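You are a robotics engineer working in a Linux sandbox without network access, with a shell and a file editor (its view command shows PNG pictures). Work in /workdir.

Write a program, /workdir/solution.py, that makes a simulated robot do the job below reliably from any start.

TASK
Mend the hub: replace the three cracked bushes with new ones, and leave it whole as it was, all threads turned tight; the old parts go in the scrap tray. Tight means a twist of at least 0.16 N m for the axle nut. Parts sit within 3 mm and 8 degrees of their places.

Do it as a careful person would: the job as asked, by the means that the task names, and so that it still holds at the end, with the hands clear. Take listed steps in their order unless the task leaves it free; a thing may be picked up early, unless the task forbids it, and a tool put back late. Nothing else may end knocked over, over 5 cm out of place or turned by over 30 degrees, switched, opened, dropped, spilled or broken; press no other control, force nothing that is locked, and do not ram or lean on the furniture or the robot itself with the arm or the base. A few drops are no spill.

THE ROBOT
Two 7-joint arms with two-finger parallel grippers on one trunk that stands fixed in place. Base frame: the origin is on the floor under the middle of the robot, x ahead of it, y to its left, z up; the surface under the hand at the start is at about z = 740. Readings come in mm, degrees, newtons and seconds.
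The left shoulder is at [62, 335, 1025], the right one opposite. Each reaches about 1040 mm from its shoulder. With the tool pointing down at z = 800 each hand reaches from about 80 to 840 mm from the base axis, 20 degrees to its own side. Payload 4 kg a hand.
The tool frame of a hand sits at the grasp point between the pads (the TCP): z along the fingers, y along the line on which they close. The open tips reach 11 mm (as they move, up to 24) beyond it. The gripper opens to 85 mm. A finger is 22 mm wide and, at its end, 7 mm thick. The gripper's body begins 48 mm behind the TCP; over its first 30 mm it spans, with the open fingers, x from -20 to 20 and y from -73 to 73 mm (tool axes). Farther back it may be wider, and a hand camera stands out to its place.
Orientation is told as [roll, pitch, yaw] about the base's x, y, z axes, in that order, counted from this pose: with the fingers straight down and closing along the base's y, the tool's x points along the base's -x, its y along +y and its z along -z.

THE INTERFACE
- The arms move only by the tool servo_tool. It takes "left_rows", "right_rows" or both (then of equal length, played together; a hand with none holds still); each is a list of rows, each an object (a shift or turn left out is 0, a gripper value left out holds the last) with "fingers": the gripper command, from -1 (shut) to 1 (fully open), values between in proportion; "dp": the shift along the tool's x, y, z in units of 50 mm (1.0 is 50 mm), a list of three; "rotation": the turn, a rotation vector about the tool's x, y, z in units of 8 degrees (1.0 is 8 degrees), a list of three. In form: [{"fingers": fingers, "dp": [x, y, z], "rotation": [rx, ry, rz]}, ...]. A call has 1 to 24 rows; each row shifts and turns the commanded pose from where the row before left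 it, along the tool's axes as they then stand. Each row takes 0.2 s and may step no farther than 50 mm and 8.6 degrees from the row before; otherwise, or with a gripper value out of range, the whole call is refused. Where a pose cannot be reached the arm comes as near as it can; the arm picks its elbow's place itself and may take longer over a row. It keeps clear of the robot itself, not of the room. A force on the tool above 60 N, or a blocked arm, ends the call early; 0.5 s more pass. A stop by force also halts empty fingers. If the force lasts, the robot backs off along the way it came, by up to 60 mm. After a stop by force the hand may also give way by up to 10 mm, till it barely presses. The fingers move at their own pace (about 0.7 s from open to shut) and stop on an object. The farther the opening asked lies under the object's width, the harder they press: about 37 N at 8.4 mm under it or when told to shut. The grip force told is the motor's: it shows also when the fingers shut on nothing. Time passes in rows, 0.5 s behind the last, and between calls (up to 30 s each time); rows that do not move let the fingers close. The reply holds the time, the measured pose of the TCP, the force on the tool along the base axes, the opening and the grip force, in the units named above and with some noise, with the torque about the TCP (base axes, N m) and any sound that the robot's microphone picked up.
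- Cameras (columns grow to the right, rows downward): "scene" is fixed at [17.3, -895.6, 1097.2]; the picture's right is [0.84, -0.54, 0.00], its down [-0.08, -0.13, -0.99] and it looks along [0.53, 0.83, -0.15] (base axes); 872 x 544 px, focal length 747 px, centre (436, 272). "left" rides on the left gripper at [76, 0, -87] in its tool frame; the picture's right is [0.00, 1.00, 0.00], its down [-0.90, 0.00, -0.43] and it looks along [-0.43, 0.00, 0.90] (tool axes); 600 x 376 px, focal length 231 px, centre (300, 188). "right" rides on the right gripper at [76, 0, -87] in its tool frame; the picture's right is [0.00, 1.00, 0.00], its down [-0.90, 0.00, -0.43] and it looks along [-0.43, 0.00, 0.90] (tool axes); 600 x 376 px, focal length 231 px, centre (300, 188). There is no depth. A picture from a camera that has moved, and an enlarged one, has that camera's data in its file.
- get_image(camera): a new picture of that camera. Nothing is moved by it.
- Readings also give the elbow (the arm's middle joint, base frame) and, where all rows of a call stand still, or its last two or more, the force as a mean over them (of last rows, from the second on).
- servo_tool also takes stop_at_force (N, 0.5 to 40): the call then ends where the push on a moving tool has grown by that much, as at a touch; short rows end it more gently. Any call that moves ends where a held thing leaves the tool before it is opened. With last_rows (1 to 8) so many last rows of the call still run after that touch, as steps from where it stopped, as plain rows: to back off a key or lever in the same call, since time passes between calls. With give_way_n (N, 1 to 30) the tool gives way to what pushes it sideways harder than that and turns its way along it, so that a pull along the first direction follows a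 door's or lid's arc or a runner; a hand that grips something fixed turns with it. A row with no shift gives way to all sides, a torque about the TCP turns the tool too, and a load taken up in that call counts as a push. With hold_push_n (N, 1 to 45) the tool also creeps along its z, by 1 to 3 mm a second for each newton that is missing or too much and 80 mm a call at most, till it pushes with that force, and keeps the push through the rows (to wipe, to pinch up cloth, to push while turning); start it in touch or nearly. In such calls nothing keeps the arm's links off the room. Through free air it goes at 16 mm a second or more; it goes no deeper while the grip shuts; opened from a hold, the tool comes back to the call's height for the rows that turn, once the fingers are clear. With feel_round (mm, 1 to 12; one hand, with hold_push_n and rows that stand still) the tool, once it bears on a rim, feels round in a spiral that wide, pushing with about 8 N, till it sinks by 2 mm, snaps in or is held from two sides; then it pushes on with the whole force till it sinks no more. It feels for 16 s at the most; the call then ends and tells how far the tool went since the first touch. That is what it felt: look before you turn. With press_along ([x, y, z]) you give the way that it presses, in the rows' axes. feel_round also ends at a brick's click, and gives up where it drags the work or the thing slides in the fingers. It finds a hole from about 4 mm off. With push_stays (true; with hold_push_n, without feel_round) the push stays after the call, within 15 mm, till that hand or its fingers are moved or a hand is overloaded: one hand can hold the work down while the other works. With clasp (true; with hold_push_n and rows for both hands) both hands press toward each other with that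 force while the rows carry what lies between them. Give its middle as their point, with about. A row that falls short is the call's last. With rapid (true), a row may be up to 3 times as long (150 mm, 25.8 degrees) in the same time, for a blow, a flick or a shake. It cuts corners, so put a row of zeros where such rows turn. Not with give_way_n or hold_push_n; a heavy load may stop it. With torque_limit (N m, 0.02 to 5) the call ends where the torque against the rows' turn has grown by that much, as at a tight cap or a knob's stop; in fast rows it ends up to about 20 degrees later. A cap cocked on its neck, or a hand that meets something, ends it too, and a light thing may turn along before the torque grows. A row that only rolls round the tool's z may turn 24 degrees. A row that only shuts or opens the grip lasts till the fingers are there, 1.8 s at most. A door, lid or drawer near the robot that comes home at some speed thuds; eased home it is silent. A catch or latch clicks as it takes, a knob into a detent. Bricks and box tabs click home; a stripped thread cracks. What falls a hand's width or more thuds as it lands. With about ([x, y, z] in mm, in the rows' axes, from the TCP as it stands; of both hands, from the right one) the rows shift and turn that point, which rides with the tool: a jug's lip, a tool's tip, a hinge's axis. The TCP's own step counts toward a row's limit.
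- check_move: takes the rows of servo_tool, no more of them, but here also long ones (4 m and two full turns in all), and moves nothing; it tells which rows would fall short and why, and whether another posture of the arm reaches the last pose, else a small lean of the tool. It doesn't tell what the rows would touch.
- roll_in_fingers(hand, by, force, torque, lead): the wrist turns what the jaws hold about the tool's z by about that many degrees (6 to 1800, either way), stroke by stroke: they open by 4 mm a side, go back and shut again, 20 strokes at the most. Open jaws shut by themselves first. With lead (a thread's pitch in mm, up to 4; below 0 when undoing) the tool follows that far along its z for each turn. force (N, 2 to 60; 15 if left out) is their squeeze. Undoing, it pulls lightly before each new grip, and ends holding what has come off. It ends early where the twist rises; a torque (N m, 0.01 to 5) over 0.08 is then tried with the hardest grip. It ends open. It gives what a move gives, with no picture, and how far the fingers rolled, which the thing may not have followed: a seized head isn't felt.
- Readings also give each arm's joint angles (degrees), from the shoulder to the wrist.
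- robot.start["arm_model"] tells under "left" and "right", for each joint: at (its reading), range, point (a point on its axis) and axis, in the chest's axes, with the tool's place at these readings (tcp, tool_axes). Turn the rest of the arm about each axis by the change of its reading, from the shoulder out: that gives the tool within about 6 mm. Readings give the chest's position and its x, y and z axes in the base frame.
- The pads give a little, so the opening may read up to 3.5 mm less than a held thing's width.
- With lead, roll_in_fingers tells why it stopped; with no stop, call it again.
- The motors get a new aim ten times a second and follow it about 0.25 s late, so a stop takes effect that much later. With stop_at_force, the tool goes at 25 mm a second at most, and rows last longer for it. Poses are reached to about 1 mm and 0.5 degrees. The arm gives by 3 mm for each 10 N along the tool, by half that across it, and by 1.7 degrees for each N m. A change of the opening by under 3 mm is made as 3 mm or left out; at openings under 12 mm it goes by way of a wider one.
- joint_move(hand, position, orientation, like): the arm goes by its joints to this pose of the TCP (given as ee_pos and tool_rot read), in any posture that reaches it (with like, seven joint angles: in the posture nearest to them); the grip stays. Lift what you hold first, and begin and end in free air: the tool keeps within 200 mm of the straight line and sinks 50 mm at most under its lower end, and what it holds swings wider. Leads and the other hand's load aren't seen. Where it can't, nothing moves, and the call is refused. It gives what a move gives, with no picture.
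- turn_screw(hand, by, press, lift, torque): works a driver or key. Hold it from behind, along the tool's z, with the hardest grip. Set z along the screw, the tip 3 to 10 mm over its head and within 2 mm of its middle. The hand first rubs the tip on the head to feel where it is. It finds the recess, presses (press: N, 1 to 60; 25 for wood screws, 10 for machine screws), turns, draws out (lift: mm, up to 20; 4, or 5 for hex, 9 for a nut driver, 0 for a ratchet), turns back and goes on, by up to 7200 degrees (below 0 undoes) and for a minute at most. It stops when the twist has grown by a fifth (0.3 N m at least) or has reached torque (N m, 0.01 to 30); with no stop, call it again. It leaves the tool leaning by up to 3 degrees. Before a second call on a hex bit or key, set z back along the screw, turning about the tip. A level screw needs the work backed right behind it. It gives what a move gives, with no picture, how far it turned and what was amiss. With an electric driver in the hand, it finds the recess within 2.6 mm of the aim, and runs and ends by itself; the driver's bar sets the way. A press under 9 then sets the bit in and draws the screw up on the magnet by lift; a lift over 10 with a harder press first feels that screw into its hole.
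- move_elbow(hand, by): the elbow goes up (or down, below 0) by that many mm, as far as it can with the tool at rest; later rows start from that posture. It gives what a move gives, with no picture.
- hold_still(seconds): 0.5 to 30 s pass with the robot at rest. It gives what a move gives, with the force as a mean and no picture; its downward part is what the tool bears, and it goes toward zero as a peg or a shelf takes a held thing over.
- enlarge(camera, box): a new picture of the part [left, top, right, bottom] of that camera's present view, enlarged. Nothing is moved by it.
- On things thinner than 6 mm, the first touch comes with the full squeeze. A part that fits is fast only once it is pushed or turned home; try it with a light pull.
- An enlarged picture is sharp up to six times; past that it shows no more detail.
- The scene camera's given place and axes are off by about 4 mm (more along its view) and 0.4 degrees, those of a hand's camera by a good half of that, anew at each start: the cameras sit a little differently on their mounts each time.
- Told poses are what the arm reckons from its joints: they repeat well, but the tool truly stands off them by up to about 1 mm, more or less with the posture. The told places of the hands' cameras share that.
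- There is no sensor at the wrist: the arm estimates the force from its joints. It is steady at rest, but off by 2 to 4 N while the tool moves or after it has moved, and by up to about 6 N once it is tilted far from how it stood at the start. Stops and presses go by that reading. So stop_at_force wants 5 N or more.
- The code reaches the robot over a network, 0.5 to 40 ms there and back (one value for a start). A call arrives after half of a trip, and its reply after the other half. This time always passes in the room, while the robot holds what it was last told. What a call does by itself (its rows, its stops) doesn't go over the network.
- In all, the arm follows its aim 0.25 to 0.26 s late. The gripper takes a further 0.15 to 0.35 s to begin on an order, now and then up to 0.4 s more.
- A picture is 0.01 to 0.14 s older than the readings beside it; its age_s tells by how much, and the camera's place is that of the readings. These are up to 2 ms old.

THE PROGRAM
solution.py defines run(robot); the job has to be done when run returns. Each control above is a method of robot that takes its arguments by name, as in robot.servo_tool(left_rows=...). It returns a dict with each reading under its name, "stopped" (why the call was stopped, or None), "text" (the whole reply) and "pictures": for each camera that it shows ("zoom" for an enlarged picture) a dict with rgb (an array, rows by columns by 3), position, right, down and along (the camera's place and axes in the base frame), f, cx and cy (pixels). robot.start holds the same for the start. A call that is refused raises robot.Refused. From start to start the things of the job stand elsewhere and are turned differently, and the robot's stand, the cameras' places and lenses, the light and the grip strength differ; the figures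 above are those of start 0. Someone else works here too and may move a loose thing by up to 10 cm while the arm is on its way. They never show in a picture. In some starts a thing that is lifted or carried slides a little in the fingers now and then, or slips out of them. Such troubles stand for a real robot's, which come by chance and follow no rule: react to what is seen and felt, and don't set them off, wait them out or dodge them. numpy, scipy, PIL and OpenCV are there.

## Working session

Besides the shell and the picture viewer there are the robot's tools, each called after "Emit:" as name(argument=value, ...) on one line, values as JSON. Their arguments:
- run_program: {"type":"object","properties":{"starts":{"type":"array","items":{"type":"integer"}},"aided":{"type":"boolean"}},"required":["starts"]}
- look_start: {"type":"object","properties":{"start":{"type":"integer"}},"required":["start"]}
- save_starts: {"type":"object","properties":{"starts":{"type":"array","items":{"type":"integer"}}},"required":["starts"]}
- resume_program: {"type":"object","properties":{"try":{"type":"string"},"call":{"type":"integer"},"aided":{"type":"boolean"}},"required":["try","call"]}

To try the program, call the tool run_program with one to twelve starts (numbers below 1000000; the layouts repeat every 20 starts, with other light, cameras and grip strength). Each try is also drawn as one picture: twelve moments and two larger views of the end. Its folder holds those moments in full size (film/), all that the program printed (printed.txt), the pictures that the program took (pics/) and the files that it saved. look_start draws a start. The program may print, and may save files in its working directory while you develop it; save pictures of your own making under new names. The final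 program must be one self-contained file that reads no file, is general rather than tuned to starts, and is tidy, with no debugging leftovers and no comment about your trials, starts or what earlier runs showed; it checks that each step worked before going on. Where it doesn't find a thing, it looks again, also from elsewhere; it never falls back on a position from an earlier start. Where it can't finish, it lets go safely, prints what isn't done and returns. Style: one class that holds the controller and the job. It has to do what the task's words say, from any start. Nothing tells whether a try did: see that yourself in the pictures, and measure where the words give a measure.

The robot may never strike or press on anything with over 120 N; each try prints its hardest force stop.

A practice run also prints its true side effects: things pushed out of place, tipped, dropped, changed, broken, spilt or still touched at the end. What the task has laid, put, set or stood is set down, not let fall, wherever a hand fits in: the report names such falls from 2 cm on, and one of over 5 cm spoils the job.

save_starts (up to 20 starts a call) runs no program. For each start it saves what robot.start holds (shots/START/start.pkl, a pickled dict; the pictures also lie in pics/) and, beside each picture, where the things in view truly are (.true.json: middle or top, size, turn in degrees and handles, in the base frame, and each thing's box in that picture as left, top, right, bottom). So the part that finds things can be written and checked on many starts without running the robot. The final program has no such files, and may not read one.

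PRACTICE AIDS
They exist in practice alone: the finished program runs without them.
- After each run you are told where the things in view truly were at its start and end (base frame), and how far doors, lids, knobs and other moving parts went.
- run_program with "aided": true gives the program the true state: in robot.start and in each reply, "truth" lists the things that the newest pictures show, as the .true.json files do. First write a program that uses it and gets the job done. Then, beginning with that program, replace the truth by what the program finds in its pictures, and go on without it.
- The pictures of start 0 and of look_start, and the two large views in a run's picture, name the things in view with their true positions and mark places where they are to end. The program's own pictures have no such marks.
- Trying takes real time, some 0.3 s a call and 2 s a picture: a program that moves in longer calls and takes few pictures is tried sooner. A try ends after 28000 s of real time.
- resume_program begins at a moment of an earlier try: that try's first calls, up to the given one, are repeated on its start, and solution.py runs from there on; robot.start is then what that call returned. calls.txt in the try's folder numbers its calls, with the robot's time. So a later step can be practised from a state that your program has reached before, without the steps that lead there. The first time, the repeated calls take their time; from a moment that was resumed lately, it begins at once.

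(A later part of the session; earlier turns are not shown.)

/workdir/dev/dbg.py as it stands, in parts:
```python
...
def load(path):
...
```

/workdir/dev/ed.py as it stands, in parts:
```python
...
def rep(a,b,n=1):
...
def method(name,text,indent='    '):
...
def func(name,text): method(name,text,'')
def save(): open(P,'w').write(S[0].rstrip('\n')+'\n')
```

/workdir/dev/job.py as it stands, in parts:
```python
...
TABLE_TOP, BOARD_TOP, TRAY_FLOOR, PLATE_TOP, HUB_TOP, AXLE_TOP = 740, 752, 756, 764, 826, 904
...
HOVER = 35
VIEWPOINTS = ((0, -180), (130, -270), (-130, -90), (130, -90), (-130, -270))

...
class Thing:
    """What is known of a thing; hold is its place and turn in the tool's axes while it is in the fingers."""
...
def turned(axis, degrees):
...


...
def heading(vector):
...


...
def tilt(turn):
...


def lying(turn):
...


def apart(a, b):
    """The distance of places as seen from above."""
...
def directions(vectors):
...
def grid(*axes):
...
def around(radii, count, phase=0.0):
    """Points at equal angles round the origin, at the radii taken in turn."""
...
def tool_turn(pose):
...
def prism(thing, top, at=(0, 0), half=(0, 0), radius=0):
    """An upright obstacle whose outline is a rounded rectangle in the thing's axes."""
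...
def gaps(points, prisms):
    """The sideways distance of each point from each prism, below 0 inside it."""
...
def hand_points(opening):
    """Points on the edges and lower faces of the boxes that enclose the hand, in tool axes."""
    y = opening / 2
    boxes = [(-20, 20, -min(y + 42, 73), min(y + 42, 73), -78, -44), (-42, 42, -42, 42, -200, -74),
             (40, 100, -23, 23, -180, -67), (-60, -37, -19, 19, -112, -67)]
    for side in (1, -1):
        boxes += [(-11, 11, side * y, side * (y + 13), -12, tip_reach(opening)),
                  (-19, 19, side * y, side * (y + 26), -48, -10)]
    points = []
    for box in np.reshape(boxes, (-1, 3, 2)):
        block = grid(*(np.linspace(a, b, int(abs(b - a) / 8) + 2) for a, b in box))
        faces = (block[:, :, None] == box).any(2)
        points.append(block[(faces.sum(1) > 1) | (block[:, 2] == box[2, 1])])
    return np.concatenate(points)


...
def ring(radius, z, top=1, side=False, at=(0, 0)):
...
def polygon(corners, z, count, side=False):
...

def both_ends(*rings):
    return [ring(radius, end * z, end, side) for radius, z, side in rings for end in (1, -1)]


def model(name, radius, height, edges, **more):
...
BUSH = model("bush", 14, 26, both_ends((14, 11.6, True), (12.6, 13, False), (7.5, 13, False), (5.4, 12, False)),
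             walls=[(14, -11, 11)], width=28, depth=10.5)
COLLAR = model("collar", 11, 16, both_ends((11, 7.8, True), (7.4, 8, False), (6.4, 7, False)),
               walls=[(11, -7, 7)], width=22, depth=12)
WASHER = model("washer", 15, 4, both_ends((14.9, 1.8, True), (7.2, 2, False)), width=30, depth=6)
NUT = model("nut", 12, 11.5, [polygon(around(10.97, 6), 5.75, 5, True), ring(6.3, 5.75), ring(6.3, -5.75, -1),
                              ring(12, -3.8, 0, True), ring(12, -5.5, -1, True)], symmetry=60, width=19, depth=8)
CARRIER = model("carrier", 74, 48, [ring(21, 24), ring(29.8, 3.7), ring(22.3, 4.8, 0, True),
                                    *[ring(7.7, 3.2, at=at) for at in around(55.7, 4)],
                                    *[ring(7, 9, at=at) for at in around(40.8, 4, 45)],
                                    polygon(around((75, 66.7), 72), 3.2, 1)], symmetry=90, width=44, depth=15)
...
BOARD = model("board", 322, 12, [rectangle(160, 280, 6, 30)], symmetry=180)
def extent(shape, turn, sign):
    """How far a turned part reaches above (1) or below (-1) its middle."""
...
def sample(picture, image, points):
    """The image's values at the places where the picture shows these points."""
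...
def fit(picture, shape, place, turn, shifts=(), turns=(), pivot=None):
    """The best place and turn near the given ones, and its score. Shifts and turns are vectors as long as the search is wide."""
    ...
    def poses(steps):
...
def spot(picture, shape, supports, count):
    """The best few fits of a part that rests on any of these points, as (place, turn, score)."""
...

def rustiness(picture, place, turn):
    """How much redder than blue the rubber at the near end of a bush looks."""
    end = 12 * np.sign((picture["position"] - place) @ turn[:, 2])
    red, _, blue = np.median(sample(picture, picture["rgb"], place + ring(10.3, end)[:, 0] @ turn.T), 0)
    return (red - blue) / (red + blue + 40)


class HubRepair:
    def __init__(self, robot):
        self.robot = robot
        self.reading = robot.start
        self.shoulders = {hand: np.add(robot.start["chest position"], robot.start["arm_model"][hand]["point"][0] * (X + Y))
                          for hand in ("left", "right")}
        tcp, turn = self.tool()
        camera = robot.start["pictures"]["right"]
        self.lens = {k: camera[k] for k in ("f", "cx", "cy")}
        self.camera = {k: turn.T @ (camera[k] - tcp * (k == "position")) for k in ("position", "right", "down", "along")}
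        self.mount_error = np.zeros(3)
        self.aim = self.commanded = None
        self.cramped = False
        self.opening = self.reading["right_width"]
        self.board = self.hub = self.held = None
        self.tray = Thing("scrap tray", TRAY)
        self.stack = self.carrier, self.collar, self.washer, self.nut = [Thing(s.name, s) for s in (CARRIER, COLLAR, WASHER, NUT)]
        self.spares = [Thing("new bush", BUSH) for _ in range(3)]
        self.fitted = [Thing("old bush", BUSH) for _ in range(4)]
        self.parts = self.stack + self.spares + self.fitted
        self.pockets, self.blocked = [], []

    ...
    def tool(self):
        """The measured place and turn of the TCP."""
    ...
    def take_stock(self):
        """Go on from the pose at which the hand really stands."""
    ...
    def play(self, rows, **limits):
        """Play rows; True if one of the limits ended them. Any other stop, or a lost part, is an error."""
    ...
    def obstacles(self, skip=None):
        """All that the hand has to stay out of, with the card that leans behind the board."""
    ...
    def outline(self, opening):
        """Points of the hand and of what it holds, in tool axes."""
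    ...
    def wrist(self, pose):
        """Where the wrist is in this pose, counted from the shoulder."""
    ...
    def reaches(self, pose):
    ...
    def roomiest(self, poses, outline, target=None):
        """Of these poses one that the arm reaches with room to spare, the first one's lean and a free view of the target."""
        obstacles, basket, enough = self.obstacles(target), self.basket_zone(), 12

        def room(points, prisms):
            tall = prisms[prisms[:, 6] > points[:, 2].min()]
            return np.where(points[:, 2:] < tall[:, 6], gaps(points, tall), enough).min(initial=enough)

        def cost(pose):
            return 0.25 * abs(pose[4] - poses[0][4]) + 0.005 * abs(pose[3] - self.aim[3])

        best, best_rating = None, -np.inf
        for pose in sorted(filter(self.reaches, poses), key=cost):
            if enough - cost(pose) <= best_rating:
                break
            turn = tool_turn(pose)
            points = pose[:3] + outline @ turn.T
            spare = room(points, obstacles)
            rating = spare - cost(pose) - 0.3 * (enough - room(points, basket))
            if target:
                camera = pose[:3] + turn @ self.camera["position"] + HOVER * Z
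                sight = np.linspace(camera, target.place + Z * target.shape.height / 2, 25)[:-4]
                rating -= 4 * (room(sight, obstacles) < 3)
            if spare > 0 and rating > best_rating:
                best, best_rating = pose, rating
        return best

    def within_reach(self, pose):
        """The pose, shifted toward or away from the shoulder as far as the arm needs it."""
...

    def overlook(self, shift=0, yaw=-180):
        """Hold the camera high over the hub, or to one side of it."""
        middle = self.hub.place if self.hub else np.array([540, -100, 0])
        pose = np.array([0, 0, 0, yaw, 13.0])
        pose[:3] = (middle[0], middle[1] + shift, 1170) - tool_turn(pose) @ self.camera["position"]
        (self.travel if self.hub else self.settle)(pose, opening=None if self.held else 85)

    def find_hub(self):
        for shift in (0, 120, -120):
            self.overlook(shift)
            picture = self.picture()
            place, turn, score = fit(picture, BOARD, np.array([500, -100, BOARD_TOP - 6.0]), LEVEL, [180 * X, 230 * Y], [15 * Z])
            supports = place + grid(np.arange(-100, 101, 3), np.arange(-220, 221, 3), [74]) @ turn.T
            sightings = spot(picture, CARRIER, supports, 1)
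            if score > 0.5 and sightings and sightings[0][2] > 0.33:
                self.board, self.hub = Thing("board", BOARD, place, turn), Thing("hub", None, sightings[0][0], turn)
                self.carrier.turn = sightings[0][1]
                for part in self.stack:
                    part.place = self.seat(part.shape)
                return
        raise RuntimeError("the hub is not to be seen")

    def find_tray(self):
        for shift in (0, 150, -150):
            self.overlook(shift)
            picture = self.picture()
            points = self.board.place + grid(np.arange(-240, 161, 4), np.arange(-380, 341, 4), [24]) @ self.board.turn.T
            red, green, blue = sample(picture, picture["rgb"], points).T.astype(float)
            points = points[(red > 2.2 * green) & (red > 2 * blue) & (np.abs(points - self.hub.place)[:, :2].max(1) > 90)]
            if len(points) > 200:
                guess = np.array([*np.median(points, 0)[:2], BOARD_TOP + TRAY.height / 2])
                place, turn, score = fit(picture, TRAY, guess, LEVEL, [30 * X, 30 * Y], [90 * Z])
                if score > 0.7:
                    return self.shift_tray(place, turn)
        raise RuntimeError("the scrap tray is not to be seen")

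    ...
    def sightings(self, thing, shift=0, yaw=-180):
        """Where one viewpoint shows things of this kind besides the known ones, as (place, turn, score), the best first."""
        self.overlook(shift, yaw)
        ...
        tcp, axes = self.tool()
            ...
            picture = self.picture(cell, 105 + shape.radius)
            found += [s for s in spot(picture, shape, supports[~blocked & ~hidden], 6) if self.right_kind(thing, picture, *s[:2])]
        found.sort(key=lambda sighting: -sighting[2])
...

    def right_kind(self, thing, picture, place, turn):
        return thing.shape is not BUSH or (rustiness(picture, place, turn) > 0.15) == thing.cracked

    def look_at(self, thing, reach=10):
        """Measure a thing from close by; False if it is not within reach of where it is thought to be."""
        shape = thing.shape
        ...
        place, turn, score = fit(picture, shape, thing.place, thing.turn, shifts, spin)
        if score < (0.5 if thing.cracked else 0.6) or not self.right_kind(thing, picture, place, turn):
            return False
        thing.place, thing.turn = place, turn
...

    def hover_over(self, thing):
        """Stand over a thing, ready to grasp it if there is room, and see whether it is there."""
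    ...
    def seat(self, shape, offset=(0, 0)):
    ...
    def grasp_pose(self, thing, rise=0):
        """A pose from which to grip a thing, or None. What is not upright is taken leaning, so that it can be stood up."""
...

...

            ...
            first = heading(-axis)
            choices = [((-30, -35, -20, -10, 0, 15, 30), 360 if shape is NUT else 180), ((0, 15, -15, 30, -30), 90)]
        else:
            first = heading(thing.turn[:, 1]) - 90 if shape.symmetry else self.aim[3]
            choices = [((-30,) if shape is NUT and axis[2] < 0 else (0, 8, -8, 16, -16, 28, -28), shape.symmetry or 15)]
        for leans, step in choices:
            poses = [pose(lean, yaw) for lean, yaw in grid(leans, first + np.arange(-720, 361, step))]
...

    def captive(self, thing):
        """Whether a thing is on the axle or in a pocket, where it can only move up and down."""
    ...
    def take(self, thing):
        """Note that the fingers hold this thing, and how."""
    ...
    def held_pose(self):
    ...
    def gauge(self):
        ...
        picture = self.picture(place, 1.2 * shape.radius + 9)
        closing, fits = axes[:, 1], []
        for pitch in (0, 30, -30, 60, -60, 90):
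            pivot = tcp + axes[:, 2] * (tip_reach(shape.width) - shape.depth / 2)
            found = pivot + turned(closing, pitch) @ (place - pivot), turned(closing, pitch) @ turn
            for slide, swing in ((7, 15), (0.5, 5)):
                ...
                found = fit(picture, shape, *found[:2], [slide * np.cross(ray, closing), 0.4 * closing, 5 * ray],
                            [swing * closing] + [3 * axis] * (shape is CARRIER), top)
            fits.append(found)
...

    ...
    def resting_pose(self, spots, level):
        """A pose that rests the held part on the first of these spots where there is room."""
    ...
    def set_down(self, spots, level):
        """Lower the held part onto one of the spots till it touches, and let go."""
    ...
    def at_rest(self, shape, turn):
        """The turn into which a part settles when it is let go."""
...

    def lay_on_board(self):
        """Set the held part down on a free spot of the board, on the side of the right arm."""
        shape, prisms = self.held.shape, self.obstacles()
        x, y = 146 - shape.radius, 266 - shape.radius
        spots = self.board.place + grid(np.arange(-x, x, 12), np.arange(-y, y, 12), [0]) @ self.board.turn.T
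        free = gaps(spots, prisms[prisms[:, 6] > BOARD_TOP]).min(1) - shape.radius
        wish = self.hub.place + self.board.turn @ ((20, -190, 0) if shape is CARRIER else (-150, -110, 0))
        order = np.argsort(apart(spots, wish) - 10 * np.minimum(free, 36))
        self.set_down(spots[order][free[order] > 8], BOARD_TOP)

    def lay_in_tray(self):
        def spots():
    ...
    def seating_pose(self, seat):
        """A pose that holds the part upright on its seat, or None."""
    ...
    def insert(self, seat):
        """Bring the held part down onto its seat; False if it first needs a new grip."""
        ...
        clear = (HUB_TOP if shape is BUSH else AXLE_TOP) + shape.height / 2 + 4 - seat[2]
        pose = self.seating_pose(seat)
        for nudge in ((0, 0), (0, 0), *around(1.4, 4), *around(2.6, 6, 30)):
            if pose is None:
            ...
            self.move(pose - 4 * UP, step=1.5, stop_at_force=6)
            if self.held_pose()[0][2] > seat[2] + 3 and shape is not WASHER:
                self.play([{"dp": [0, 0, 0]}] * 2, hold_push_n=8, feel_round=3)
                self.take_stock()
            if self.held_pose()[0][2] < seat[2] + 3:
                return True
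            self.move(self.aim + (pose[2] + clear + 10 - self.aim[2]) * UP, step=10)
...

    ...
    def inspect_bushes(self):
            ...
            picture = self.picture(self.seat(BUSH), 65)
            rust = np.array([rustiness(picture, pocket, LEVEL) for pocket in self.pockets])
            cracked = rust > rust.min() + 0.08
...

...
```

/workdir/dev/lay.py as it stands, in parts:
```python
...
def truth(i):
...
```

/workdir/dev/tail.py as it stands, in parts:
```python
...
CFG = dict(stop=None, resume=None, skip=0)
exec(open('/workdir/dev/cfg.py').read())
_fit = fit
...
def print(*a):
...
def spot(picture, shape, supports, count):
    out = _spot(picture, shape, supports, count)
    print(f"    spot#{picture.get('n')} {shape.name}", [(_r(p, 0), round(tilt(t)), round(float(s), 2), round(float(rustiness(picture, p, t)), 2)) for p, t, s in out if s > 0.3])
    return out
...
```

```bash
cd /workdir/dev; cp job.py job_0110.py; cat > /tmp/e1.py <<'EOF'
import sys; sys.path.insert(0,'/workdir/dev')
from ed import *
rep('VIEWPOINTS = ((0, -180), (130, -270), (-130, -90), (130, -90), (-130, -270))','VIEWPOINTS = ((0, 0), (110, -120), (110, 120), (-110, -120), (-110, 120))')
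rep('(-42, 42, -42, 42, -200, -74),','(-44, 44, -44, 44, -350, -74),')
rep('''def both_ends(*rings):''','''def uprights(corners, heights):
    points = np.array([(*corner, z) for corner in corners for z in heights])
    outward = directions(points * (1, 1, 0))
    return np.stack([points, np.broadcast_to(Z, points.shape), outward @ turned(Z, 15), outward @ turned(Z, -15)], 1)


def both_ends(*rings):''')
rep('''NUT = model("nut", 12, 11.5, [polygon(around(10.97, 6), 5.75, 5, True), ring(6.3, 5.75), ring(6.3, -5.75, -1),
                              ring(12, -3.8, 0, True), ring(12, -5.5, -1, True)], symmetry=60, width=19, depth=8)''',
'''NUT = model("nut", 12, 11.5, [polygon(around(10.97, 6), 5.75, 5, True), uprights(around(10.97, 6), (-2, 0, 2, 4)),
                              *both_ends((6.3, 5.75, False)), ring(12, -3.8, 0, True), ring(12, -5.5, -1, True)],
            symmetry=60, width=19, depth=8)''')
func('rustiness','''def distinct(sightings):
    """The sightings, the best first, without second ones of the same place."""
    ranked = sorted(sightings, key=lambda sighting: -sighting[2])
    return [s for k, s in enumerate(ranked) if all(apart(s[0], better[0]) > 20 for better in ranked[:k])]


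def rustiness(picture, shape, place, turn):
    """How much redder than blue a part looks at the end that faces the camera."""
    height = shape.height * np.sign((picture["position"] - place) @ turn[:, 2])
    points = np.concatenate([ring(0.75 * shape.radius, share * height)[:, 0] for share in (0.45, 0.25)])
    red, _, blue = np.median(sample(picture, picture["rgb"], place + points @ turn.T), 0)
    return (red - blue) / (red + blue + 40)
''')
rep('''        self.mount_error = np.zeros(3)
''','''        self.mount_error = np.zeros(3)
        self.colour_cast = 0
''')
rep('return 0.25 * abs(pose[4] - poses[0][4])','return 0.5 * abs(pose[4] - poses[0][4])')
rep('rating = spare - cost(pose) - 0.3 *','rating = min(spare, 3 * spare - 8) - cost(pose) - 0.3 *')
method('overlook','''    def overlook(self, shift=(0, 0)):
        """Hold the camera high over the hub, or lower and to one side of it."""
        middle = self.hub.place[:2] if self.hub else np.array([540, -100])
        pose = np.array([0, 0, 0, -180, 13.0])
        pose[:3] = (*(middle + shift), 1120 if any(shift) else 1170) - tool_turn(pose) @ self.camera["position"]
        (self.travel if self.hub else self.settle)(self.within_reach(pose), opening=None if self.held else 85)
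''')
method('find_hub','''    def find_hub(self):
        """The board narrows the search for the carrier, whose grey steel also shows the camera's colour cast."""
        for shift in VIEWPOINTS:
            self.overlook(shift)
            picture = self.picture()
            place, turn, _ = fit(picture, BOARD, np.array([500, -100, BOARD_TOP - 6.0]), LEVEL, [180 * X, 230 * Y], [15 * Z])
            supports = place + grid(np.arange(-100, 121, 3), np.arange(-220, 221, 3), [74]) @ turn.T
            for hub, pins, likeness in spot(picture, CARRIER, supports, 1):
                place, turn, score = fit(picture, BOARD, np.array([hub[0] - 25, hub[1], place[2]]), turn, [10 * X, 10 * Y], [8 * Z])
                if likeness > 0.33 and score > 0.5:
                    self.board, self.hub = Thing("board", BOARD, place, turn), Thing("hub", None, hub, turn)
                    self.carrier.turn, self.colour_cast = pins, rustiness(picture, CARRIER, hub, pins)
                    for part in self.stack:
                        part.place = self.seat(part.shape)
                    return
        raise RuntimeError("the hub is not to be seen")
''')
rep('''        for shift in (0, 150, -150):
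            self.overlook(shift)''','''        for shift in VIEWPOINTS:
            self.overlook(shift)''')
method('sightings','''    def sightings(self, thing, shift=(0, 0)):
        """Where one viewpoint shows things of this kind besides the known ones, as (place, turn, score), the best first."""
        self.overlook(shift)
        shape, surfaces, prisms, found = thing.shape, np.array(self.surfaces(thing)), self.obstacles(thing), []
        tcp, axes = self.tool()
        fingers = KDTree(directions(hand_points(self.opening) - self.camera["position"]))
        for cell in self.board.place + (grid((-92, 96), (-265, 0, 265), [6]) + (shift[0] / 2, shift[1], 0)) @ self.board.turn.T:
            supports = cell + grid(np.arange(-95, 96, 2.5), np.arange(-133, 135, 2.5), [0]) @ self.board.turn.T
            supports[:, 2] = np.where(gaps(supports, surfaces) < 0, surfaces[:, 6], TABLE_TOP).max(1)
            blocked = ((gaps(supports, prisms) < 5) & (prisms[:, 6] > supports[:, 2:])).any(1)
            hidden = fingers.query(directions((supports - tcp) @ axes - self.camera["position"]))[0] < 0.07
            picture = self.picture(cell, 105 + shape.radius)
            found += [s for s in spot(picture, shape, supports[~blocked & ~hidden], 6) if self.right_kind(thing, picture, *s[:2])]
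        return distinct(found)
''')
method('right_kind','''    def right_kind(self, thing, picture, place, turn):
        """Cracked bushes look rusty; all other parts but the brass collar are grey."""
        rusty = rustiness(picture, thing.shape, place, turn) > self.colour_cast + 0.13
        return thing.shape is COLLAR or rusty == thing.cracked
''')
rep('''        if score < (0.5 if thing.cracked else 0.6) or not''','''        if score < (0.5 if thing.cracked else 0.7 if lying(turn) else 0.6) or not''')
method('locate','''    def confirm(self, thing, sightings):
        """Look closely at one sighting after the other; True once one is the thing."""
        for thing.place, thing.turn, *_ in sightings:
            if self.hover_over(thing):
                return True
        thing.place = None
        return False

    def locate(self, thing, seat=None):
        """Find a thing where it was last, on the seat for which it was bound, or anywhere else; end hovering over it."""
        guesses = [(thing.place, thing.turn)] * (thing.place is not None)
        if self.confirm(thing, guesses + [(seat, LEVEL)] * (seat is not None and thing.hold is not None)):
            return
        self.find_tray()
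        doubtful = []
        for shift in VIEWPOINTS:
            sightings = self.sightings(thing, shift)
            if self.confirm(thing, [s for s in sightings if s[2] > 0.72][:3]):
                return
            doubtful += [s for s in sightings if 0.5 < s[2] <= 0.72]
        if not self.confirm(thing, distinct(doubtful)[:8]):
            raise RuntimeError(f"the {thing.name} is not to be found")
''')
rep('''            choices = [((-30, -35, -20, -10, 0, 15, 30), 360 if shape is NUT else 180), ((0, 15, -15, 30, -30), 90)]
        else:
            first = heading(thing.turn[:, 1]) - 90 if shape.symmetry else self.aim[3]
            choices = [((-30,) if shape is NUT and axis[2] < 0 else (0, 8, -8, 16, -16, 28, -28), shape.symmetry or 15)]
''','''            choices = [((-30, -35, -20, -10, 0, 15, 30), 360 if shape is NUT else 180), ((0, 15, -15, 30, -30, 45, 55), 90)]
        else:
            first = heading(thing.turn[:, 1]) - 90 if shape.symmetry else self.aim[3]
            wanted = (-30,) if axis[2] < 0 else (0,) if shape is NUT and self.captive(thing) else (0, 8, -8, 16, -16, 28, -28)
            choices = [(leans, shape.symmetry or 15) for leans in (wanted, (0, 16, 28, 40, 52))]
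''')
rep('''        closing, fits = axes[:, 1], []
''','''        closing, fits = axes[:, 1], []
        beside_pads = np.abs(np.abs(shape.edges[:, 0] @ turn.T @ closing) - shape.width / 2 - 3.5) > 4.5
        shape = shape._replace(edges=shape.edges[beside_pads])
''')
rep("[3 * axis] * (shape is CARRIER), top)","[3 * axis] * (self.held is self.carrier), top)")
method('lay_on_board','''    def lay_on_board(self):
        """Set the held part down on a free spot of the board, on the side of the right arm and within its easy reach."""
        shape, prisms = self.held.shape, self.obstacles()
        x, y = np.array([160, 280]) - min(shape.radius + 14, 58)
        spots = self.board.place + grid(np.arange(-x, x, 12), np.arange(-y, y, 12), [0]) @ self.board.turn.T
        free = gaps(spots, prisms[prisms[:, 6] > BOARD_TOP]).min(1) - shape.radius
        awkward = np.maximum(np.abs(apart(spots, self.shoulders["right"]) - 515) - 125, 0)
        wish = self.hub.place + self.board.turn @ ((20, -190, 0) if shape is CARRIER else (-150, -110, 0))
        order = np.argsort(apart(spots, wish) + 6 * awkward - 10 * np.minimum(free, 36))
        self.set_down(spots[order][free[order] > 8], BOARD_TOP)
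''')
rep('''            if self.held_pose()[0][2] > seat[2] + 3 and shape is not WASHER:
                self.play([{"dp": [0, 0, 0]}] * 2, hold_push_n=8, feel_round=3)
                self.take_stock()
            if self.held_pose()[0][2] < seat[2] + 3:
''','''            if shape is NUT or self.held_pose()[0][2] > seated and shape is not WASHER:
                self.play([{"dp": [0, 0, 0]}] * 2, hold_push_n=8, feel_round=3.5)
                self.take_stock()
            if self.held_pose()[0][2] < seated:
''')
rep('''        pose = self.seating_pose(seat)
        for nudge''','''        pose, seated = self.seating_pose(seat), seat[2] + (3 if shape is NUT else 6)
        for nudge''')
rep("rust = np.array([rustiness(picture, pocket, LEVEL) for pocket","rust = np.array([rustiness(picture, BUSH, pocket, LEVEL) for pocket")
save()
EOF
python3 /tmp/e1.py && sed -i 's/rustiness(picture, p, t)/rustiness(picture, shape, p, t)/' tail.py && python3 -c "import job; print(job.NUT.edges.shape, job.hand_points(40).shape)" && python3 lay.py
```

```text
(162, 4, 3) (943, 3)
0 [ 453 -195] tray [-75 188] -89.0 [(34, 265, 765, 'R585'), (7, 169, 765, 'R502'), (106, -62, 765, 'R504')] [ 357. -290. 1149.] [ 454.   70. 1093.] [0.0, 0.0, 1024.8]
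1 [ 453 -145] tray [-120  195] -90.0 [(20, 218, 765, 'R577'), (-8, 276, 765, 'R600'), (-111, 44, 765, 'R363')] [ 374. -267. 1138.] [ 458.   46. 1165.] [-0.2, 0.1, 1024.7]
2 [ 503 -145] tray [-95 150] -7.0 [(11, 306, 753, 'R668'), (68, 223, 765, 'R653'), (53, 121, 765, 'R582')] [ 400. -227. 1110.] [ 365.   91. 1164.] [0.1, 0.2, 1024.6]
3 [453 -95] tray [-120  195] -90.0 [(104, -9, 765, 'R545'), (3, 254, 765, 'R629'), (-10, 121, 765, 'R522')] [ 405. -216. 1143.] [ 367.   85. 1160.] [0.3, -0.0, 1024.8]
4 [553 -95] tray [-120  195] -90.0 [(100, 207, 765, 'R739'), (110, 153, 765, 'R717'), (120, -29, 765, 'R646')] [ 423. -178. 1144.] [ 435.  148. 1117.] [0.0, -0.1, 1024.9]
5 [503 -45] tray [-120  195] -90.0 [(0, 233, 765, 'R681'), (-6, 312, 754, 'R739'), (81, 308, 754, 'R791')] [ 353. -131. 1167.] [ 412.  206. 1089.] [-0.0, 0.1, 1024.8]
6 [453   5] tray [-120  195] -90.0 [(121, 15, 765, 'R621'), (-110, 18, 765, 'R452'), (38, 184, 765, 'R674')] [ 355. -125. 1169.] [ 452.  300. 1110.] [0.1, 0.0, 1024.7]
7 [ 453 -195] tray [-120  195] -90.0 [(126, 31, 765, 'R544'), (86, 125, 765, 'R545'), (8, 308, 754, 'R597')] [ 428. -336. 1098.] [ 541.   48. 1101.] [-0.1, 0.0, 1025.0]
8 [503 -45] tray [-99 172] -86.0 [(1, 301, 753, 'R735'), (118, 45, 765, 'R650'), (62, 134, 765, 'R656')] [ 350. -137. 1166.] [ 352.  131. 1166.] [-0.1, -0.0, 1024.7]
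9 [503 -45] tray [-86 170] 127.0 [(69, 136, 765, 'R662'), (99, 242, 765, 'R755'), (108, -71, 765, 'R591')] [ 420. -187. 1097.] [ 433.  154. 1128.] [0.0, 0.0, 1024.7]
10 [453 -95] tray [-120  195] -90.0 [(14, 258, 765, 'R639'), (100, 243, 765, 'R686'), (122, 184, 765, 'R663')] [ 327. -185. 1195.] [ 444.  122. 1066.] [0.0, -0.1, 1024.8]
11 [ 503 -145] tray [-120  195] -90.0 [(127, 179, 765, 'R676'), (-1, 232, 765, 'R607'), (-113, 13, 765, 'R384')] [ 377. -264. 1132.] [ 372.   57. 1168.] [0.1, 0.0, 1024.7]
12 [503 -45] tray [-120  195] -90.0 [(108, 205, 765, 'R737'), (31, 134, 765, 'R632'), (113, 78, 765, 'R664')] [ 441. -130. 1129.] [ 435.  147. 1086.] [0.0, 0.1, 1024.8]
13 [453 -95] tray [-120  195] -90.0 [(-30, 226, 765, 'R586'), (44, 311, 754, 'R699'), (7, 113, 765, 'R530')] [ 420. -186. 1120.] [ 419.  189. 1135.] [-0.1, -0.0, 1024.8]
14 [503 -45] tray [-77 146] 8.0 [(50, 112, 765, 'R632'), (-16, 264, 765, 'R695'), (112, 19, 765, 'R632')] [ 433. -154. 1123.] [ 438.  140. 1110.] [-0.2, 0.1, 1024.7]
15 [ 603 -145] tray [-96 177] -38.0 [(89, 307, 754, 'R800'), (118, -33, 765, 'R678'), (30, 297, 753, 'R748')] [ 341. -160. 1170.] [ 439.  137. 1128.] [0.1, 0.2, 1024.7]
16 [453 -95] tray [-120  195] -90.0 [(111, -37, 765, 'R541'), (-37, 269, 765, 'R617'), (112, 223, 765, 'R681')] [ 398. -231. 1133.] [ 436.  147. 1098.] [-0.1, 0.0, 1024.7]
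17 [ 503 -145] tray [-120  195] -90.0 [(126, 102, 765, 'R637'), (57, 168, 765, 'R612'), (75, 267, 765, 'R687')] [ 439. -320. 1095.] [ 367.   85. 1137.] [0.0, -0.0, 1024.7]
18 [ 503 -145] tray [-120  195] -90.0 [(104, 236, 765, 'R690'), (-13, 309, 754, 'R654'), (77, 310, 754, 'R717')] [ 382. -257. 1193.] [ 436.  146. 1112.] [-0.0, 0.1, 1024.7]
19 [453 -95] tray [-120  195] -90.0 [(-22, 299, 754, 'R650'), (84, 118, 765, 'R593'), (131, 83, 765, 'R612')] [ 328. -185. 1189.] [ 357.  117. 1173.] [-0.3, 0.1, 1024.8]
```

```bash
cd /workdir/dev; cat > t7.py <<'EOF'
import sys,time,pickle,numpy as np
from job import *
import job
from lay import truth
class Fake(HubRepair):
    def __init__(s,i):
        class R: start=pickle.load(open(f'/workdir/shots/{i}/start.pkl','rb'))
        super().__init__(R)
        T=truth(i); hub=np.array([t for t in T if t['name']=='sprocket carrier'][0]['centre'])
        s.hub=Thing('hub',None,hub); s.board=Thing('board',BOARD,np.array([hub[0]-25,hub[1],746.]))
        tray=[t for t in T if t['name']=='scrap tray'][0]
        s.tray.place=np.array(tray['centre']); s.tray.turn=turned(Z,tray['yaw'])
        for p in s.stack: p.place=s.seat(p.shape)
        sp=[t for t in T if t['name']=='damper bush' and t['centre'][2]<800]
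        for b,t in zip(s.spares,sp):
            b.place=np.array(t['centre'],float)
            if t['tilt']>45: b.turn=turned(Z,90)@turned(Y,90)
        s.aim=np.array([hub[0],hub[1],1000,-180,0.])
        s.pockets=[]
    def tool(s): return s.aim[:3].copy(), tool_turn(s.aim)
    def grab(s,t):
        p=s.grasp_pose(t)
        if p is None: return None
        s.aim=p; s.take(t); return p
    def set_down(s,spots,level):
        s.aim=s.resting_pose(spots,level); s.last=s.aim
        thing,(place,turn),s.held=s.held,s.held_pose(),None
        thing.turn=s.at_rest(thing.shape,turn); thing.place=np.array([*place[:2],level-extent(thing.shape,thing.turn,-1)])
    def lay_in_tray(s):
        prisms=s.obstacles()
        places=s.tray.place+grid((-36,36,0,-18,18),(0,22,-22),[0])@s.tray.turn.T
        s.set_down(places[gaps(places,prisms[prisms[:,6]>TRAY_FLOOR]).min(1)>BUSH.radius+4],TRAY_FLOOR)
def r(v): return np.round(v).astype(int).tolist()
def flow(i):
    j=Fake(i); out=[]
    for p in (j.nut,j.washer,j.collar,j.carrier):
        g=j.grab(p); assert g is not None,p.name
        j.lay_on_board(); out.append(f"{p.name[:3]} l{g[4]:.0f} {r((p.place-j.hub.place)[:2])}")
    j.pockets=[j.seat(BUSH,at) for at in around(41,4,45)]
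    for b,b.place in zip(j.fitted,j.pockets): pass
    for b in j.fitted[:3]:
        g=j.grab(b); j.lay_in_tray(); out.append(f"l{g[4]:.0f}/{j.last[4]:.0f}")
    return j,out
if __name__=='__main__':
  for i in range(20):
    t0=time.time(); j,out=flow(i)
    for b,pk in zip(j.spares,j.pockets):
        g=j.grab(b); s=f"S l{g[4]:.0f}"
        p=j.seating_pose(pk)
        if p is None:
            j.lay_on_board(); s+=f" up {r((b.place-j.hub.place)[:2])} l{j.last[4]:.0f} t{tilt(b.turn):.0f}"; g=j.grab(b); s+=f" l{g[4]:.0f}"; p=j.seating_pose(pk)
        s+=' NONE' if p is None else f"/{p[4]:.0f}"
        j.held=None; b.place=pk; b.turn=LEVEL; out.append(s)
    for p in j.stack:
        g=j.grab(p); q=j.seating_pose(j.seat(p.shape) if p is not j.nut else j.seat(NUT)+10*Z); out.append(f"{p.name[:3]} l{g[4]:.0f}/{'NONE' if q is None else round(q[4])}"); j.held=None; p.place=j.seat(p.shape); p.turn=LEVEL
    print(i,r(j.hub.place[:2]),'; '.join(out),f'{time.time()-t0:.1f}s')
EOF
python3 t7.py
```

```text
Traceback (most recent call last):
  File "/workdir/dev/t7.py", line 46, in <module>
    t0=time.time(); j,out=flow(i)
                          ~~~~^^^
  File "/workdir/dev/t7.py", line 35, in flow
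    j=Fake(i); out=[]
  File "/workdir/dev/t7.py", line 8, in __init__
    super().__init__(R)
    ~~~~~~~~~~~~~~~~^^^
  File "/workdir/dev/job.py", line 326, in __init__
    tcp, turn = self.tool()
                ~~~~~~~~~^^
  File "/workdir/dev/t7.py", line 20, in tool
    def tool(s): return s.aim[:3].copy(), tool_turn(s.aim)
                        ^^^^^
AttributeError: 'Fake' object has no attribute 'aim'
```

```bash
cd /workdir/dev; sed -i 's/def tool(s): return s.aim\[:3\].copy(), tool_turn(s.aim)/def tool(s): return (s.aim[:3].copy(), tool_turn(s.aim)) if hasattr(s,"aim") else super().tool()/' t7.py; python3 t7.py
```

```text
Traceback (most recent call last):
  File "/workdir/dev/t7.py", line 46, in <module>
    t0=time.time(); j,out=flow(i)
                          ~~~~^^^
  File "/workdir/dev/t7.py", line 38, in flow
    j.lay_on_board(); out.append(f"{p.name[:3]} l{g[4]:.0f} {r((p.place-j.hub.place)[:2])}")
    ~~~~~~~~~~~~~~^^
  File "/workdir/dev/job.py", line 842, in lay_on_board
    self.set_down(spots[order][free[order] > 8], BOARD_TOP)
    ~~~~~~~~~~~~~^^^^^^^^^^^^^^^^^^^^^^^^^^^^^^^^^^^^^^^^^^
  File "/workdir/dev/t7.py", line 26, in set_down
    s.aim=s.resting_pose(spots,level); s.last=s.aim
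          ~~~~~~~~~~~~~~^^^^^^^^^^^^^
  File "/workdir/dev/job.py", line 812, in resting_pose
    raise RuntimeError(f"there is no free spot for the {self.held.name}")
RuntimeError: there is no free spot for the carrier
```

```bash
cd /workdir/dev; cat > /tmp/d.py <<'EOF'
import sys; sys.path.insert(0,'/workdir/dev')
from t7 import *
j=Fake(0)
for p in (j.nut,j.washer,j.collar):
    g=j.grab(p); j.lay_on_board(); print(p.name,r(p.place-j.hub.place),r(j.last), apart(p.place,j.shoulders['right']))
g=j.grab(j.carrier); print(r(g))
for R in (300,340,380,420,460):
  for z in (800,):
    print(R,[j.reaches(np.array([60+R,-330,z,-180,l])) for l in (0,)], np.linalg.norm(j.wrist(np.array([60+R,-330,z,-180,0]))))
EOF
python3 /tmp/d.py
```

```text
nut [-3, -134, -86] [450, -329, 780, -225, 0] 390.0012820491748
washer [0, -203, -90] [453, -398, 776, -225, 0] 398.839566743321
collar [56, -123, -84] [509, -318, 780, -285, 0] 449.1603277227409
[453, -195, 875, -270, 0]
300 [np.False_] 311.59210516314437
340 [np.True_] 350.27080951743613
380 [np.True_] 389.2167005666638
420 [np.True_] 428.3569072630906
460 [np.True_] 467.64264134058607
```

```bash
cd /workdir/dev; cat > /tmp/e2.py <<'EOF'
import sys; sys.path.insert(0,'/workdir/dev')
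from ed import *
method('lay_on_board','''    def free_spots(self, shape):
        """Spots of the board for a part, the best first: roomy, on the right arm's side and within its easy reach."""
        prisms = self.obstacles()
        if shape is not CARRIER and self.captive(self.carrier):
            kept_free = [prism(Thing("spot", place=place), HUB_TOP, radius=CARRIER.radius) for place in self.free_spots(CARRIER)[:1]]
            prisms = np.vstack([prisms, *kept_free])
        x, y = np.array([160, 280]) - min(shape.radius + 14, 58)
        spots = self.board.place + grid(np.arange(-x, x, 12), np.arange(-y, y, 12), [0]) @ self.board.turn.T
        free = gaps(spots, prisms[prisms[:, 6] > BOARD_TOP]).min(1) - shape.radius
        awkward = np.maximum(np.abs(apart(spots, self.shoulders["right"]) - 505) - 135, 0)
        wish = self.hub.place + self.board.turn @ ((50, -200, 0) if shape is CARRIER else (-150, -110, 0))
        order = np.argsort(apart(spots, wish) + 10 * awkward - 10 * np.minimum(free, 30))
        return spots[order][free[order] > 8]

    def lay_on_board(self):
        self.set_down(self.free_spots(self.held.shape), BOARD_TOP)
''')
save()
EOF
python3 /tmp/e2.py; python3 t7.py
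```

```text
0 [453, -195] nut l0 [57, 118]; was l0 [84, 169]; col l0 [-160, 153]; car l0 [41, -198]; l0/0; l0/0; l0/0; S l0/0; S l0/0; S l0/0; car l0/0; col l0/0; was l0/0; nut l-8/-8 1.1s
1 [453, -145] nut l0 [-147, 94]; was l0 [-24, 133]; col l0 [-40, -123]; car l0 [41, -210]; l0/0; l0/0; l0/0; S l0/0; S l0/0; S l0/0; car l0/0; col l-8/-8; was l8/8; nut l0/0 1.0s
2 [503, -145] nut l0 [-75, -122]; was l0 [-72, -179]; col l0 [-76, -243]; car l0 [53, -198]; l0/0; l0/0; l0/0; S l0/0; S l0/0; S l0/0; car l0/0; col l0/0; was l0/0; nut l0/0 0.6s
3 [453, -95] nut l0 [-147, 46]; was l0 [-60, -119]; col l0 [-112, 81]; car l0 [41, -198]; l0/0; l0/0; l0/0; S l0/0; S l0/0; S l0/0; car l0/0; col l8/8; was l-8/-8; nut l0/0 0.9s
4 [553, -95] nut l0 [-147, -98]; was l0 [-132, -155]; col l0 [-76, -123]; car l0 [41, -198]; l0/0; l0/0; l0/0; S l8/8; S l8/8; S l0/0; car l0/0; col l0/0; was l0/0; nut l0/0 0.6s
5 [503, -45] nut l0 [-123, -98]; was l0 [-96, -155]; col l0 [-52, -123]; car l0 [41, -198]; l0/0; l0/0; l0/0; S l0/0; S l-30 up [-73, -240] l55 t0 l0/0; S l-30 up [-73, -240] l55 t0 l0/0; car l0/0; col l-8/-8; was l0/0; nut l0/0 0.6s
6 [453, 5] nut l0 [-123, -74]; was l0 [-84, -119]; col l0 [-160, 45]; car l0 [41, -198]; l0/0; l0/0; l0/0; S l0/0; S l0/0; S l0/0; car l0/0; col l0/0; was l0/0; nut l0/0 0.6s
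7 [453, -195] nut l0 [-27, 130]; was l0 [24, 157]; col l0 [104, -99]; car l0 [41, -198]; l0/0; l0/0; l0/0; S l0/0; S l0/0; S l-30 up [71, 120] l55 t0 l0/0; car l0/0; col l0/0; was l0/0; nut l8/8 0.9s
8 [503, -45] nut l0 [-123, -98]; was l0 [-96, -155]; col l0 [-52, -123]; car l0 [41, -198]; l0/0; l0/0; l0/0; S l-8/-8; S l0/0; S l0/0; car l0/0; col l8/8; was l0/0; nut l0/0 0.6s
9 [503, -45] nut l0 [-123, -98]; was l0 [-96, -155]; col l0 [-52, -123]; car l0 [41, -198]; l0/0; l0/0; l0/0; S l0/0; S l16/16; S l0/0; car l0/0; col l-8/-8; was l0/0; nut l0/0 0.6s
10 [453, -95] nut l0 [-147, 46]; was l0 [-24, 133]; col l0 [-40, -123]; car l0 [41, -210]; l0/0; l0/0; l0/0; S l0/0; S l0/0; S l0/0; car l0/0; col l8/8; was l-8/-8; nut l0/0 0.7s
11 [503, -145] nut l0 [-75, -122]; was l0 [-72, -179]; col l0 [-76, -243]; car l0 [53, -198]; l0/0; l0/0; l0/0; S l0/0; S l0/0; S l0/0; car l0/0; col l0/0; was l0/0; nut l0/0 0.5s
12 [503, -45] nut l0 [-123, -98]; was l0 [-96, -155]; col l0 [-52, -123]; car l0 [41, -198]; l0/0; l0/0; l0/0; S l8/8; S l0/0; S l0/0; car l0/0; col l8/8; was l0/0; nut l0/0 0.5s
13 [453, -95] nut l0 [-147, 46]; was l0 [-60, -119]; col l0 [-112, 81]; car l0 [41, -198]; l0/0; l0/0; l0/0; S l0/0; S l-30 up [-109, 24] l55 t0 l0/0; S l0/0; car l0/0; col l8/8; was l8/8; nut l0/0 0.8s
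14 [503, -45] nut l0 [-123, -98]; was l0 [-96, -155]; col l0 [-52, -123]; car l0 [41, -198]; l0/0; l0/0; l0/0; S l0/0; S l0/0; S l0/0; car l0/0; col l8/8; was l0/0; nut l0/0 0.6s
15 [603, -145] nut l0 [-147, -110]; was l0 [-156, -167]; col l0 [-100, -135]; car l0 [41, -198]; l0/0; l0/0; l0/0; S l-30 up [-97, -192] l55 t0 l0/0; S l0/0; S l-16/-16; car l0/0; col l0/0; was l0/0; nut l0/0 0.5s
16 [453, -95] nut l0 [-147, 46]; was l0 [-60, -119]; col l0 [-112, 81]; car l0 [41, -198]; l0/0; l0/0; l0/0; S l0/0; S l0/0; S l0/0; car l0/0; col l8/8; was l8/8; nut l0/0 0.7s
17 [503, -145] nut l0 [-75, -122]; was l0 [-72, -179]; col l0 [-76, -243]; car l0 [53, -198]; l0/0; l0/0; l0/0; S l0/0; S l0/0; S l0/0; car l0/0; col l0/0; was l0/0; nut l0/0 0.5s
18 [503, -145] nut l0 [-75, -122]; was l0 [-72, -179]; col l0 [-76, -243]; car l0 [53, -198]; l0/0; l0/0; l0/0; S l0/0; S l-30 up [-145, 48] l55 t0 l0/0; S l-30 up [-145, 48] l55 t0 l0/0; car l0/0; col l0/0; was l0/0; nut l0/0 0.5s
19 [453, -95] nut l0 [-147, 46]; was l0 [-60, -119]; col l0 [-112, 81]; car l0 [41, -198]; l0/0; l0/0; l0/0; S l-20 up [-13, 120] l55 t0 l0/0; S l0/0; S l0/0; car l0/0; col l8/8; was l8/8; nut l0/0 0.8s
```

```bash
cd /workdir/dev; cat > /tmp/d.py <<'EOF'
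import sys; sys.path.insert(0,'/workdir/dev')
from t7 import *
j,out=flow(6+0*3); j,out=flow(8)
t=j.collar
print(r(t.place))
j.carrier.place=j.seat(CARRIER)
obst=j.obstacles(t)
def room(points, prisms):
    tall = prisms[prisms[:, 6] > points[:, 2].min()]
    g=np.where(points[:, 2:] < tall[:, 6], gaps(points, tall), 12)
    k=np.unravel_index(g.argmin(),g.shape)
    return g.min(), k[0], tall[k[1]]
orig=j.roomiest
def spy(poses,outline,target=None):
    for p in poses:
        if j.reaches(p) and p[4] in (0,8):
            pts=p[:3]+outline@tool_turn(p).T; g,k,pr=room(pts,obst)
            cam=p[:3]+tool_turn(p)@j.camera['position']+HOVER*Z
            sight=np.linspace(cam,target.place+Z*target.shape.height/2,25)[:-4]
            print(r(p),round(g,1),r(outline[k]),r(pr),round(room(sight,obst)[0],1))
    return orig(poses,outline,target)
j.roomiest=spy
print(j.grasp_pose(t))
EOF
python3 /tmp/d.py
```

```text
[451, -168, 760]
[451, -168, 780, -315, 0] -4.0 [-60, 19, -67] [503, -45, 0, 0, 0, 75, 847] 12.0
[453, -166, 781, -315, 8] -15.0 [-60, 19, -74] [503, -45, 0, 0, 0, 75, 847] 12.0
[451, -168, 780, -300, 0] -2.4 [-60, 19, -67] [503, -45, 0, 0, 0, 75, 847] 12.0
[452, -166, 781, -300, 8] -14.9 [-60, 19, -74] [503, -45, 0, 0, 0, 75, 847] 12.0
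[451, -168, 780, -285, 0] -2.7 [-60, -19, -67] [503, -45, 0, 0, 0, 75, 847] 12.0
[452, -165, 781, -285, 8] -15.2 [-60, -19, -74] [503, -45, 0, 0, 0, 75, 847] 12.0
[451, -168, 780, -270, 0] -3.9 [-60, -19, -67] [503, -45, 0, 0, 0, 75, 847] 12.0
[451, -165, 781, -270, 8] -14.7 [-60, -19, -74] [503, -45, 0, 0, 0, 75, 847] 12.0
[451, -168, 780, -255, 0] 2.7 [-60, -19, -67] [503, -45, 0, 0, 0, 75, 847] 12.0
[450, -165, 781, -255, 8] -3.9 [-60, -19, -74] [503, -45, 0, 0, 0, 75, 847] 12.0
[451, -168, 780, -240, 0] 2.0 [-20, -59, -64] [503, -45, 0, 0, 0, 75, 847] 12.0
[450, -166, 781, -240, 8] -6.7 [-20, -59, -64] [503, -45, 0, 0, 0, 75, 847] 12.0
[451, -168, 780, -225, 0] -3.6 [-20, -59, -64] [503, -45, 0, 0, 0, 75, 847] 12.0
[449, -166, 781, -225, 8] -7.6 [-20, -59, -64] [503, -45, 0, 0, 0, 75, 847] 12.0
[451, -168, 780, -210, 0] -1.4 [-13, -59, -44] [503, -45, 0, 0, 0, 75, 847] 12.0
[449, -167, 781, -210, 8] -1.5 [-7, -59, -44] [503, -45, 0, 0, 0, 75, 847] 12.0
[451, -168, 780, -195, 0] -1.7 [20, -59, -64] [503, -45, 0, 0, 0, 75, 847] 12.0
[448, -167, 781, -195, 8] -1.4 [20, -59, -44] [503, -45, 0, 0, 0, 75, 847] 12.0
[451, -168, 780, -180, 0] -3.4 [20, -59, -64] [503, -45, 0, 0, 0, 75, 847] 12.0
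[448, -168, 781, -180, 8] 1.0 [20, -59, -44] [503, -45, 0, 0, 0, 75, 847] 12.0
[451, -168, 780, -165, 0] 2.5 [20, -59, -64] [503, -45, 0, 0, 0, 75, 847] 12.0
[448, -169, 781, -165, 8] 9.9 [20, -59, -44] [503, -45, 0, 0, 0, 75, 847] 12.0
[451, -168, 780, -150, 0] -17.1 [100, -23, -67] [503, -45, 0, 0, 0, 75, 847] 12.0
[449, -169, 781, -150, 8] 12.0 [-20, -59, -78] [503, -45, 0, 75, 75, 0, 764] 12.0
[451, -168, 780, -135, 0] -38.9 [100, -23, -67] [503, -45, 0, 0, 0, 75, 847] 12.0
[449, -170, 781, -135, 8] 12.0 [-20, -59, -78] [503, -45, 0, 75, 75, 0, 764] 12.0
[451, -168, 780, -120, 0] -42.5 [100, -15, -67] [503, -45, 0, 0, 0, 75, 847] 12.0
[450, -170, 781, -120, 8] 12.0 [-20, -59, -78] [503, -45, 0, 75, 75, 0, 764] 12.0
[451, -168, 780, -105, 0] -42.6 [100, 15, -67] [503, -45, 0, 0, 0, 75, 847] 12.0
[450, -171, 781, -105, 8] 12.0 [-20, -59, -78] [503, -45, 0, 75, 75, 0, 764] 12.0
[451, -168, 780, -90, 0] -38.0 [100, 23, -67] [503, -45, 0, 0, 0, 75, 847] 12.0
[451, -171, 781, -90, 8] 12.0 [-20, -59, -78] [503, -45, 0, 75, 75, 0, 764] 12.0
[451, -168, 780, -75, 0] -15.7 [100, 23, -67] [503, -45, 0, 0, 0, 75, 847] 12.0
[452, -171, 781, -75, 8] 12.0 [-20, -59, -78] [503, -45, 0, 75, 75, 0, 764] 12.0
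[451, -168, 780, -60, 0] 2.0 [20, 59, -64] [503, -45, 0, 0, 0, 75, 847] 12.0
[452, -170, 781, -60, 8] 9.2 [20, 59, -44] [503, -45, 0, 0, 0, 75, 847] 12.0
[451, -168, 780, -45, 0] -3.6 [20, 59, -64] [503, -45, 0, 0, 0, 75, 847] 12.0
[453, -170, 781, -45, 8] 0.7 [20, 59, -44] [503, -45, 0, 0, 0, 75, 847] 12.0
[451, -168, 780, -30, 0] -1.4 [13, 59, -44] [503, -45, 0, 0, 0, 75, 847] 12.0
[453, -169, 781, -30, 8] -1.3 [20, 59, -44] [503, -45, 0, 0, 0, 75, 847] 12.0
[451, -168, 780, -15, 0] -1.7 [-20, 59, -64] [503, -45, 0, 0, 0, 75, 847] 12.0
[454, -169, 781, -15, 8] -1.7 [-7, 59, -44] [503, -45, 0, 0, 0, 75, 847] 12.0
[451, -168, 780, 0, 0] -3.4 [-20, 59, -64] [503, -45, 0, 0, 0, 75, 847] 12.0
[454, -168, 781, 0, 8] -7.8 [-20, 59, -64] [503, -45, 0, 0, 0, 75, 847] 12.0
[ 450.30068588 -170.60987583  781.22531826 -105.            8.        ]
```

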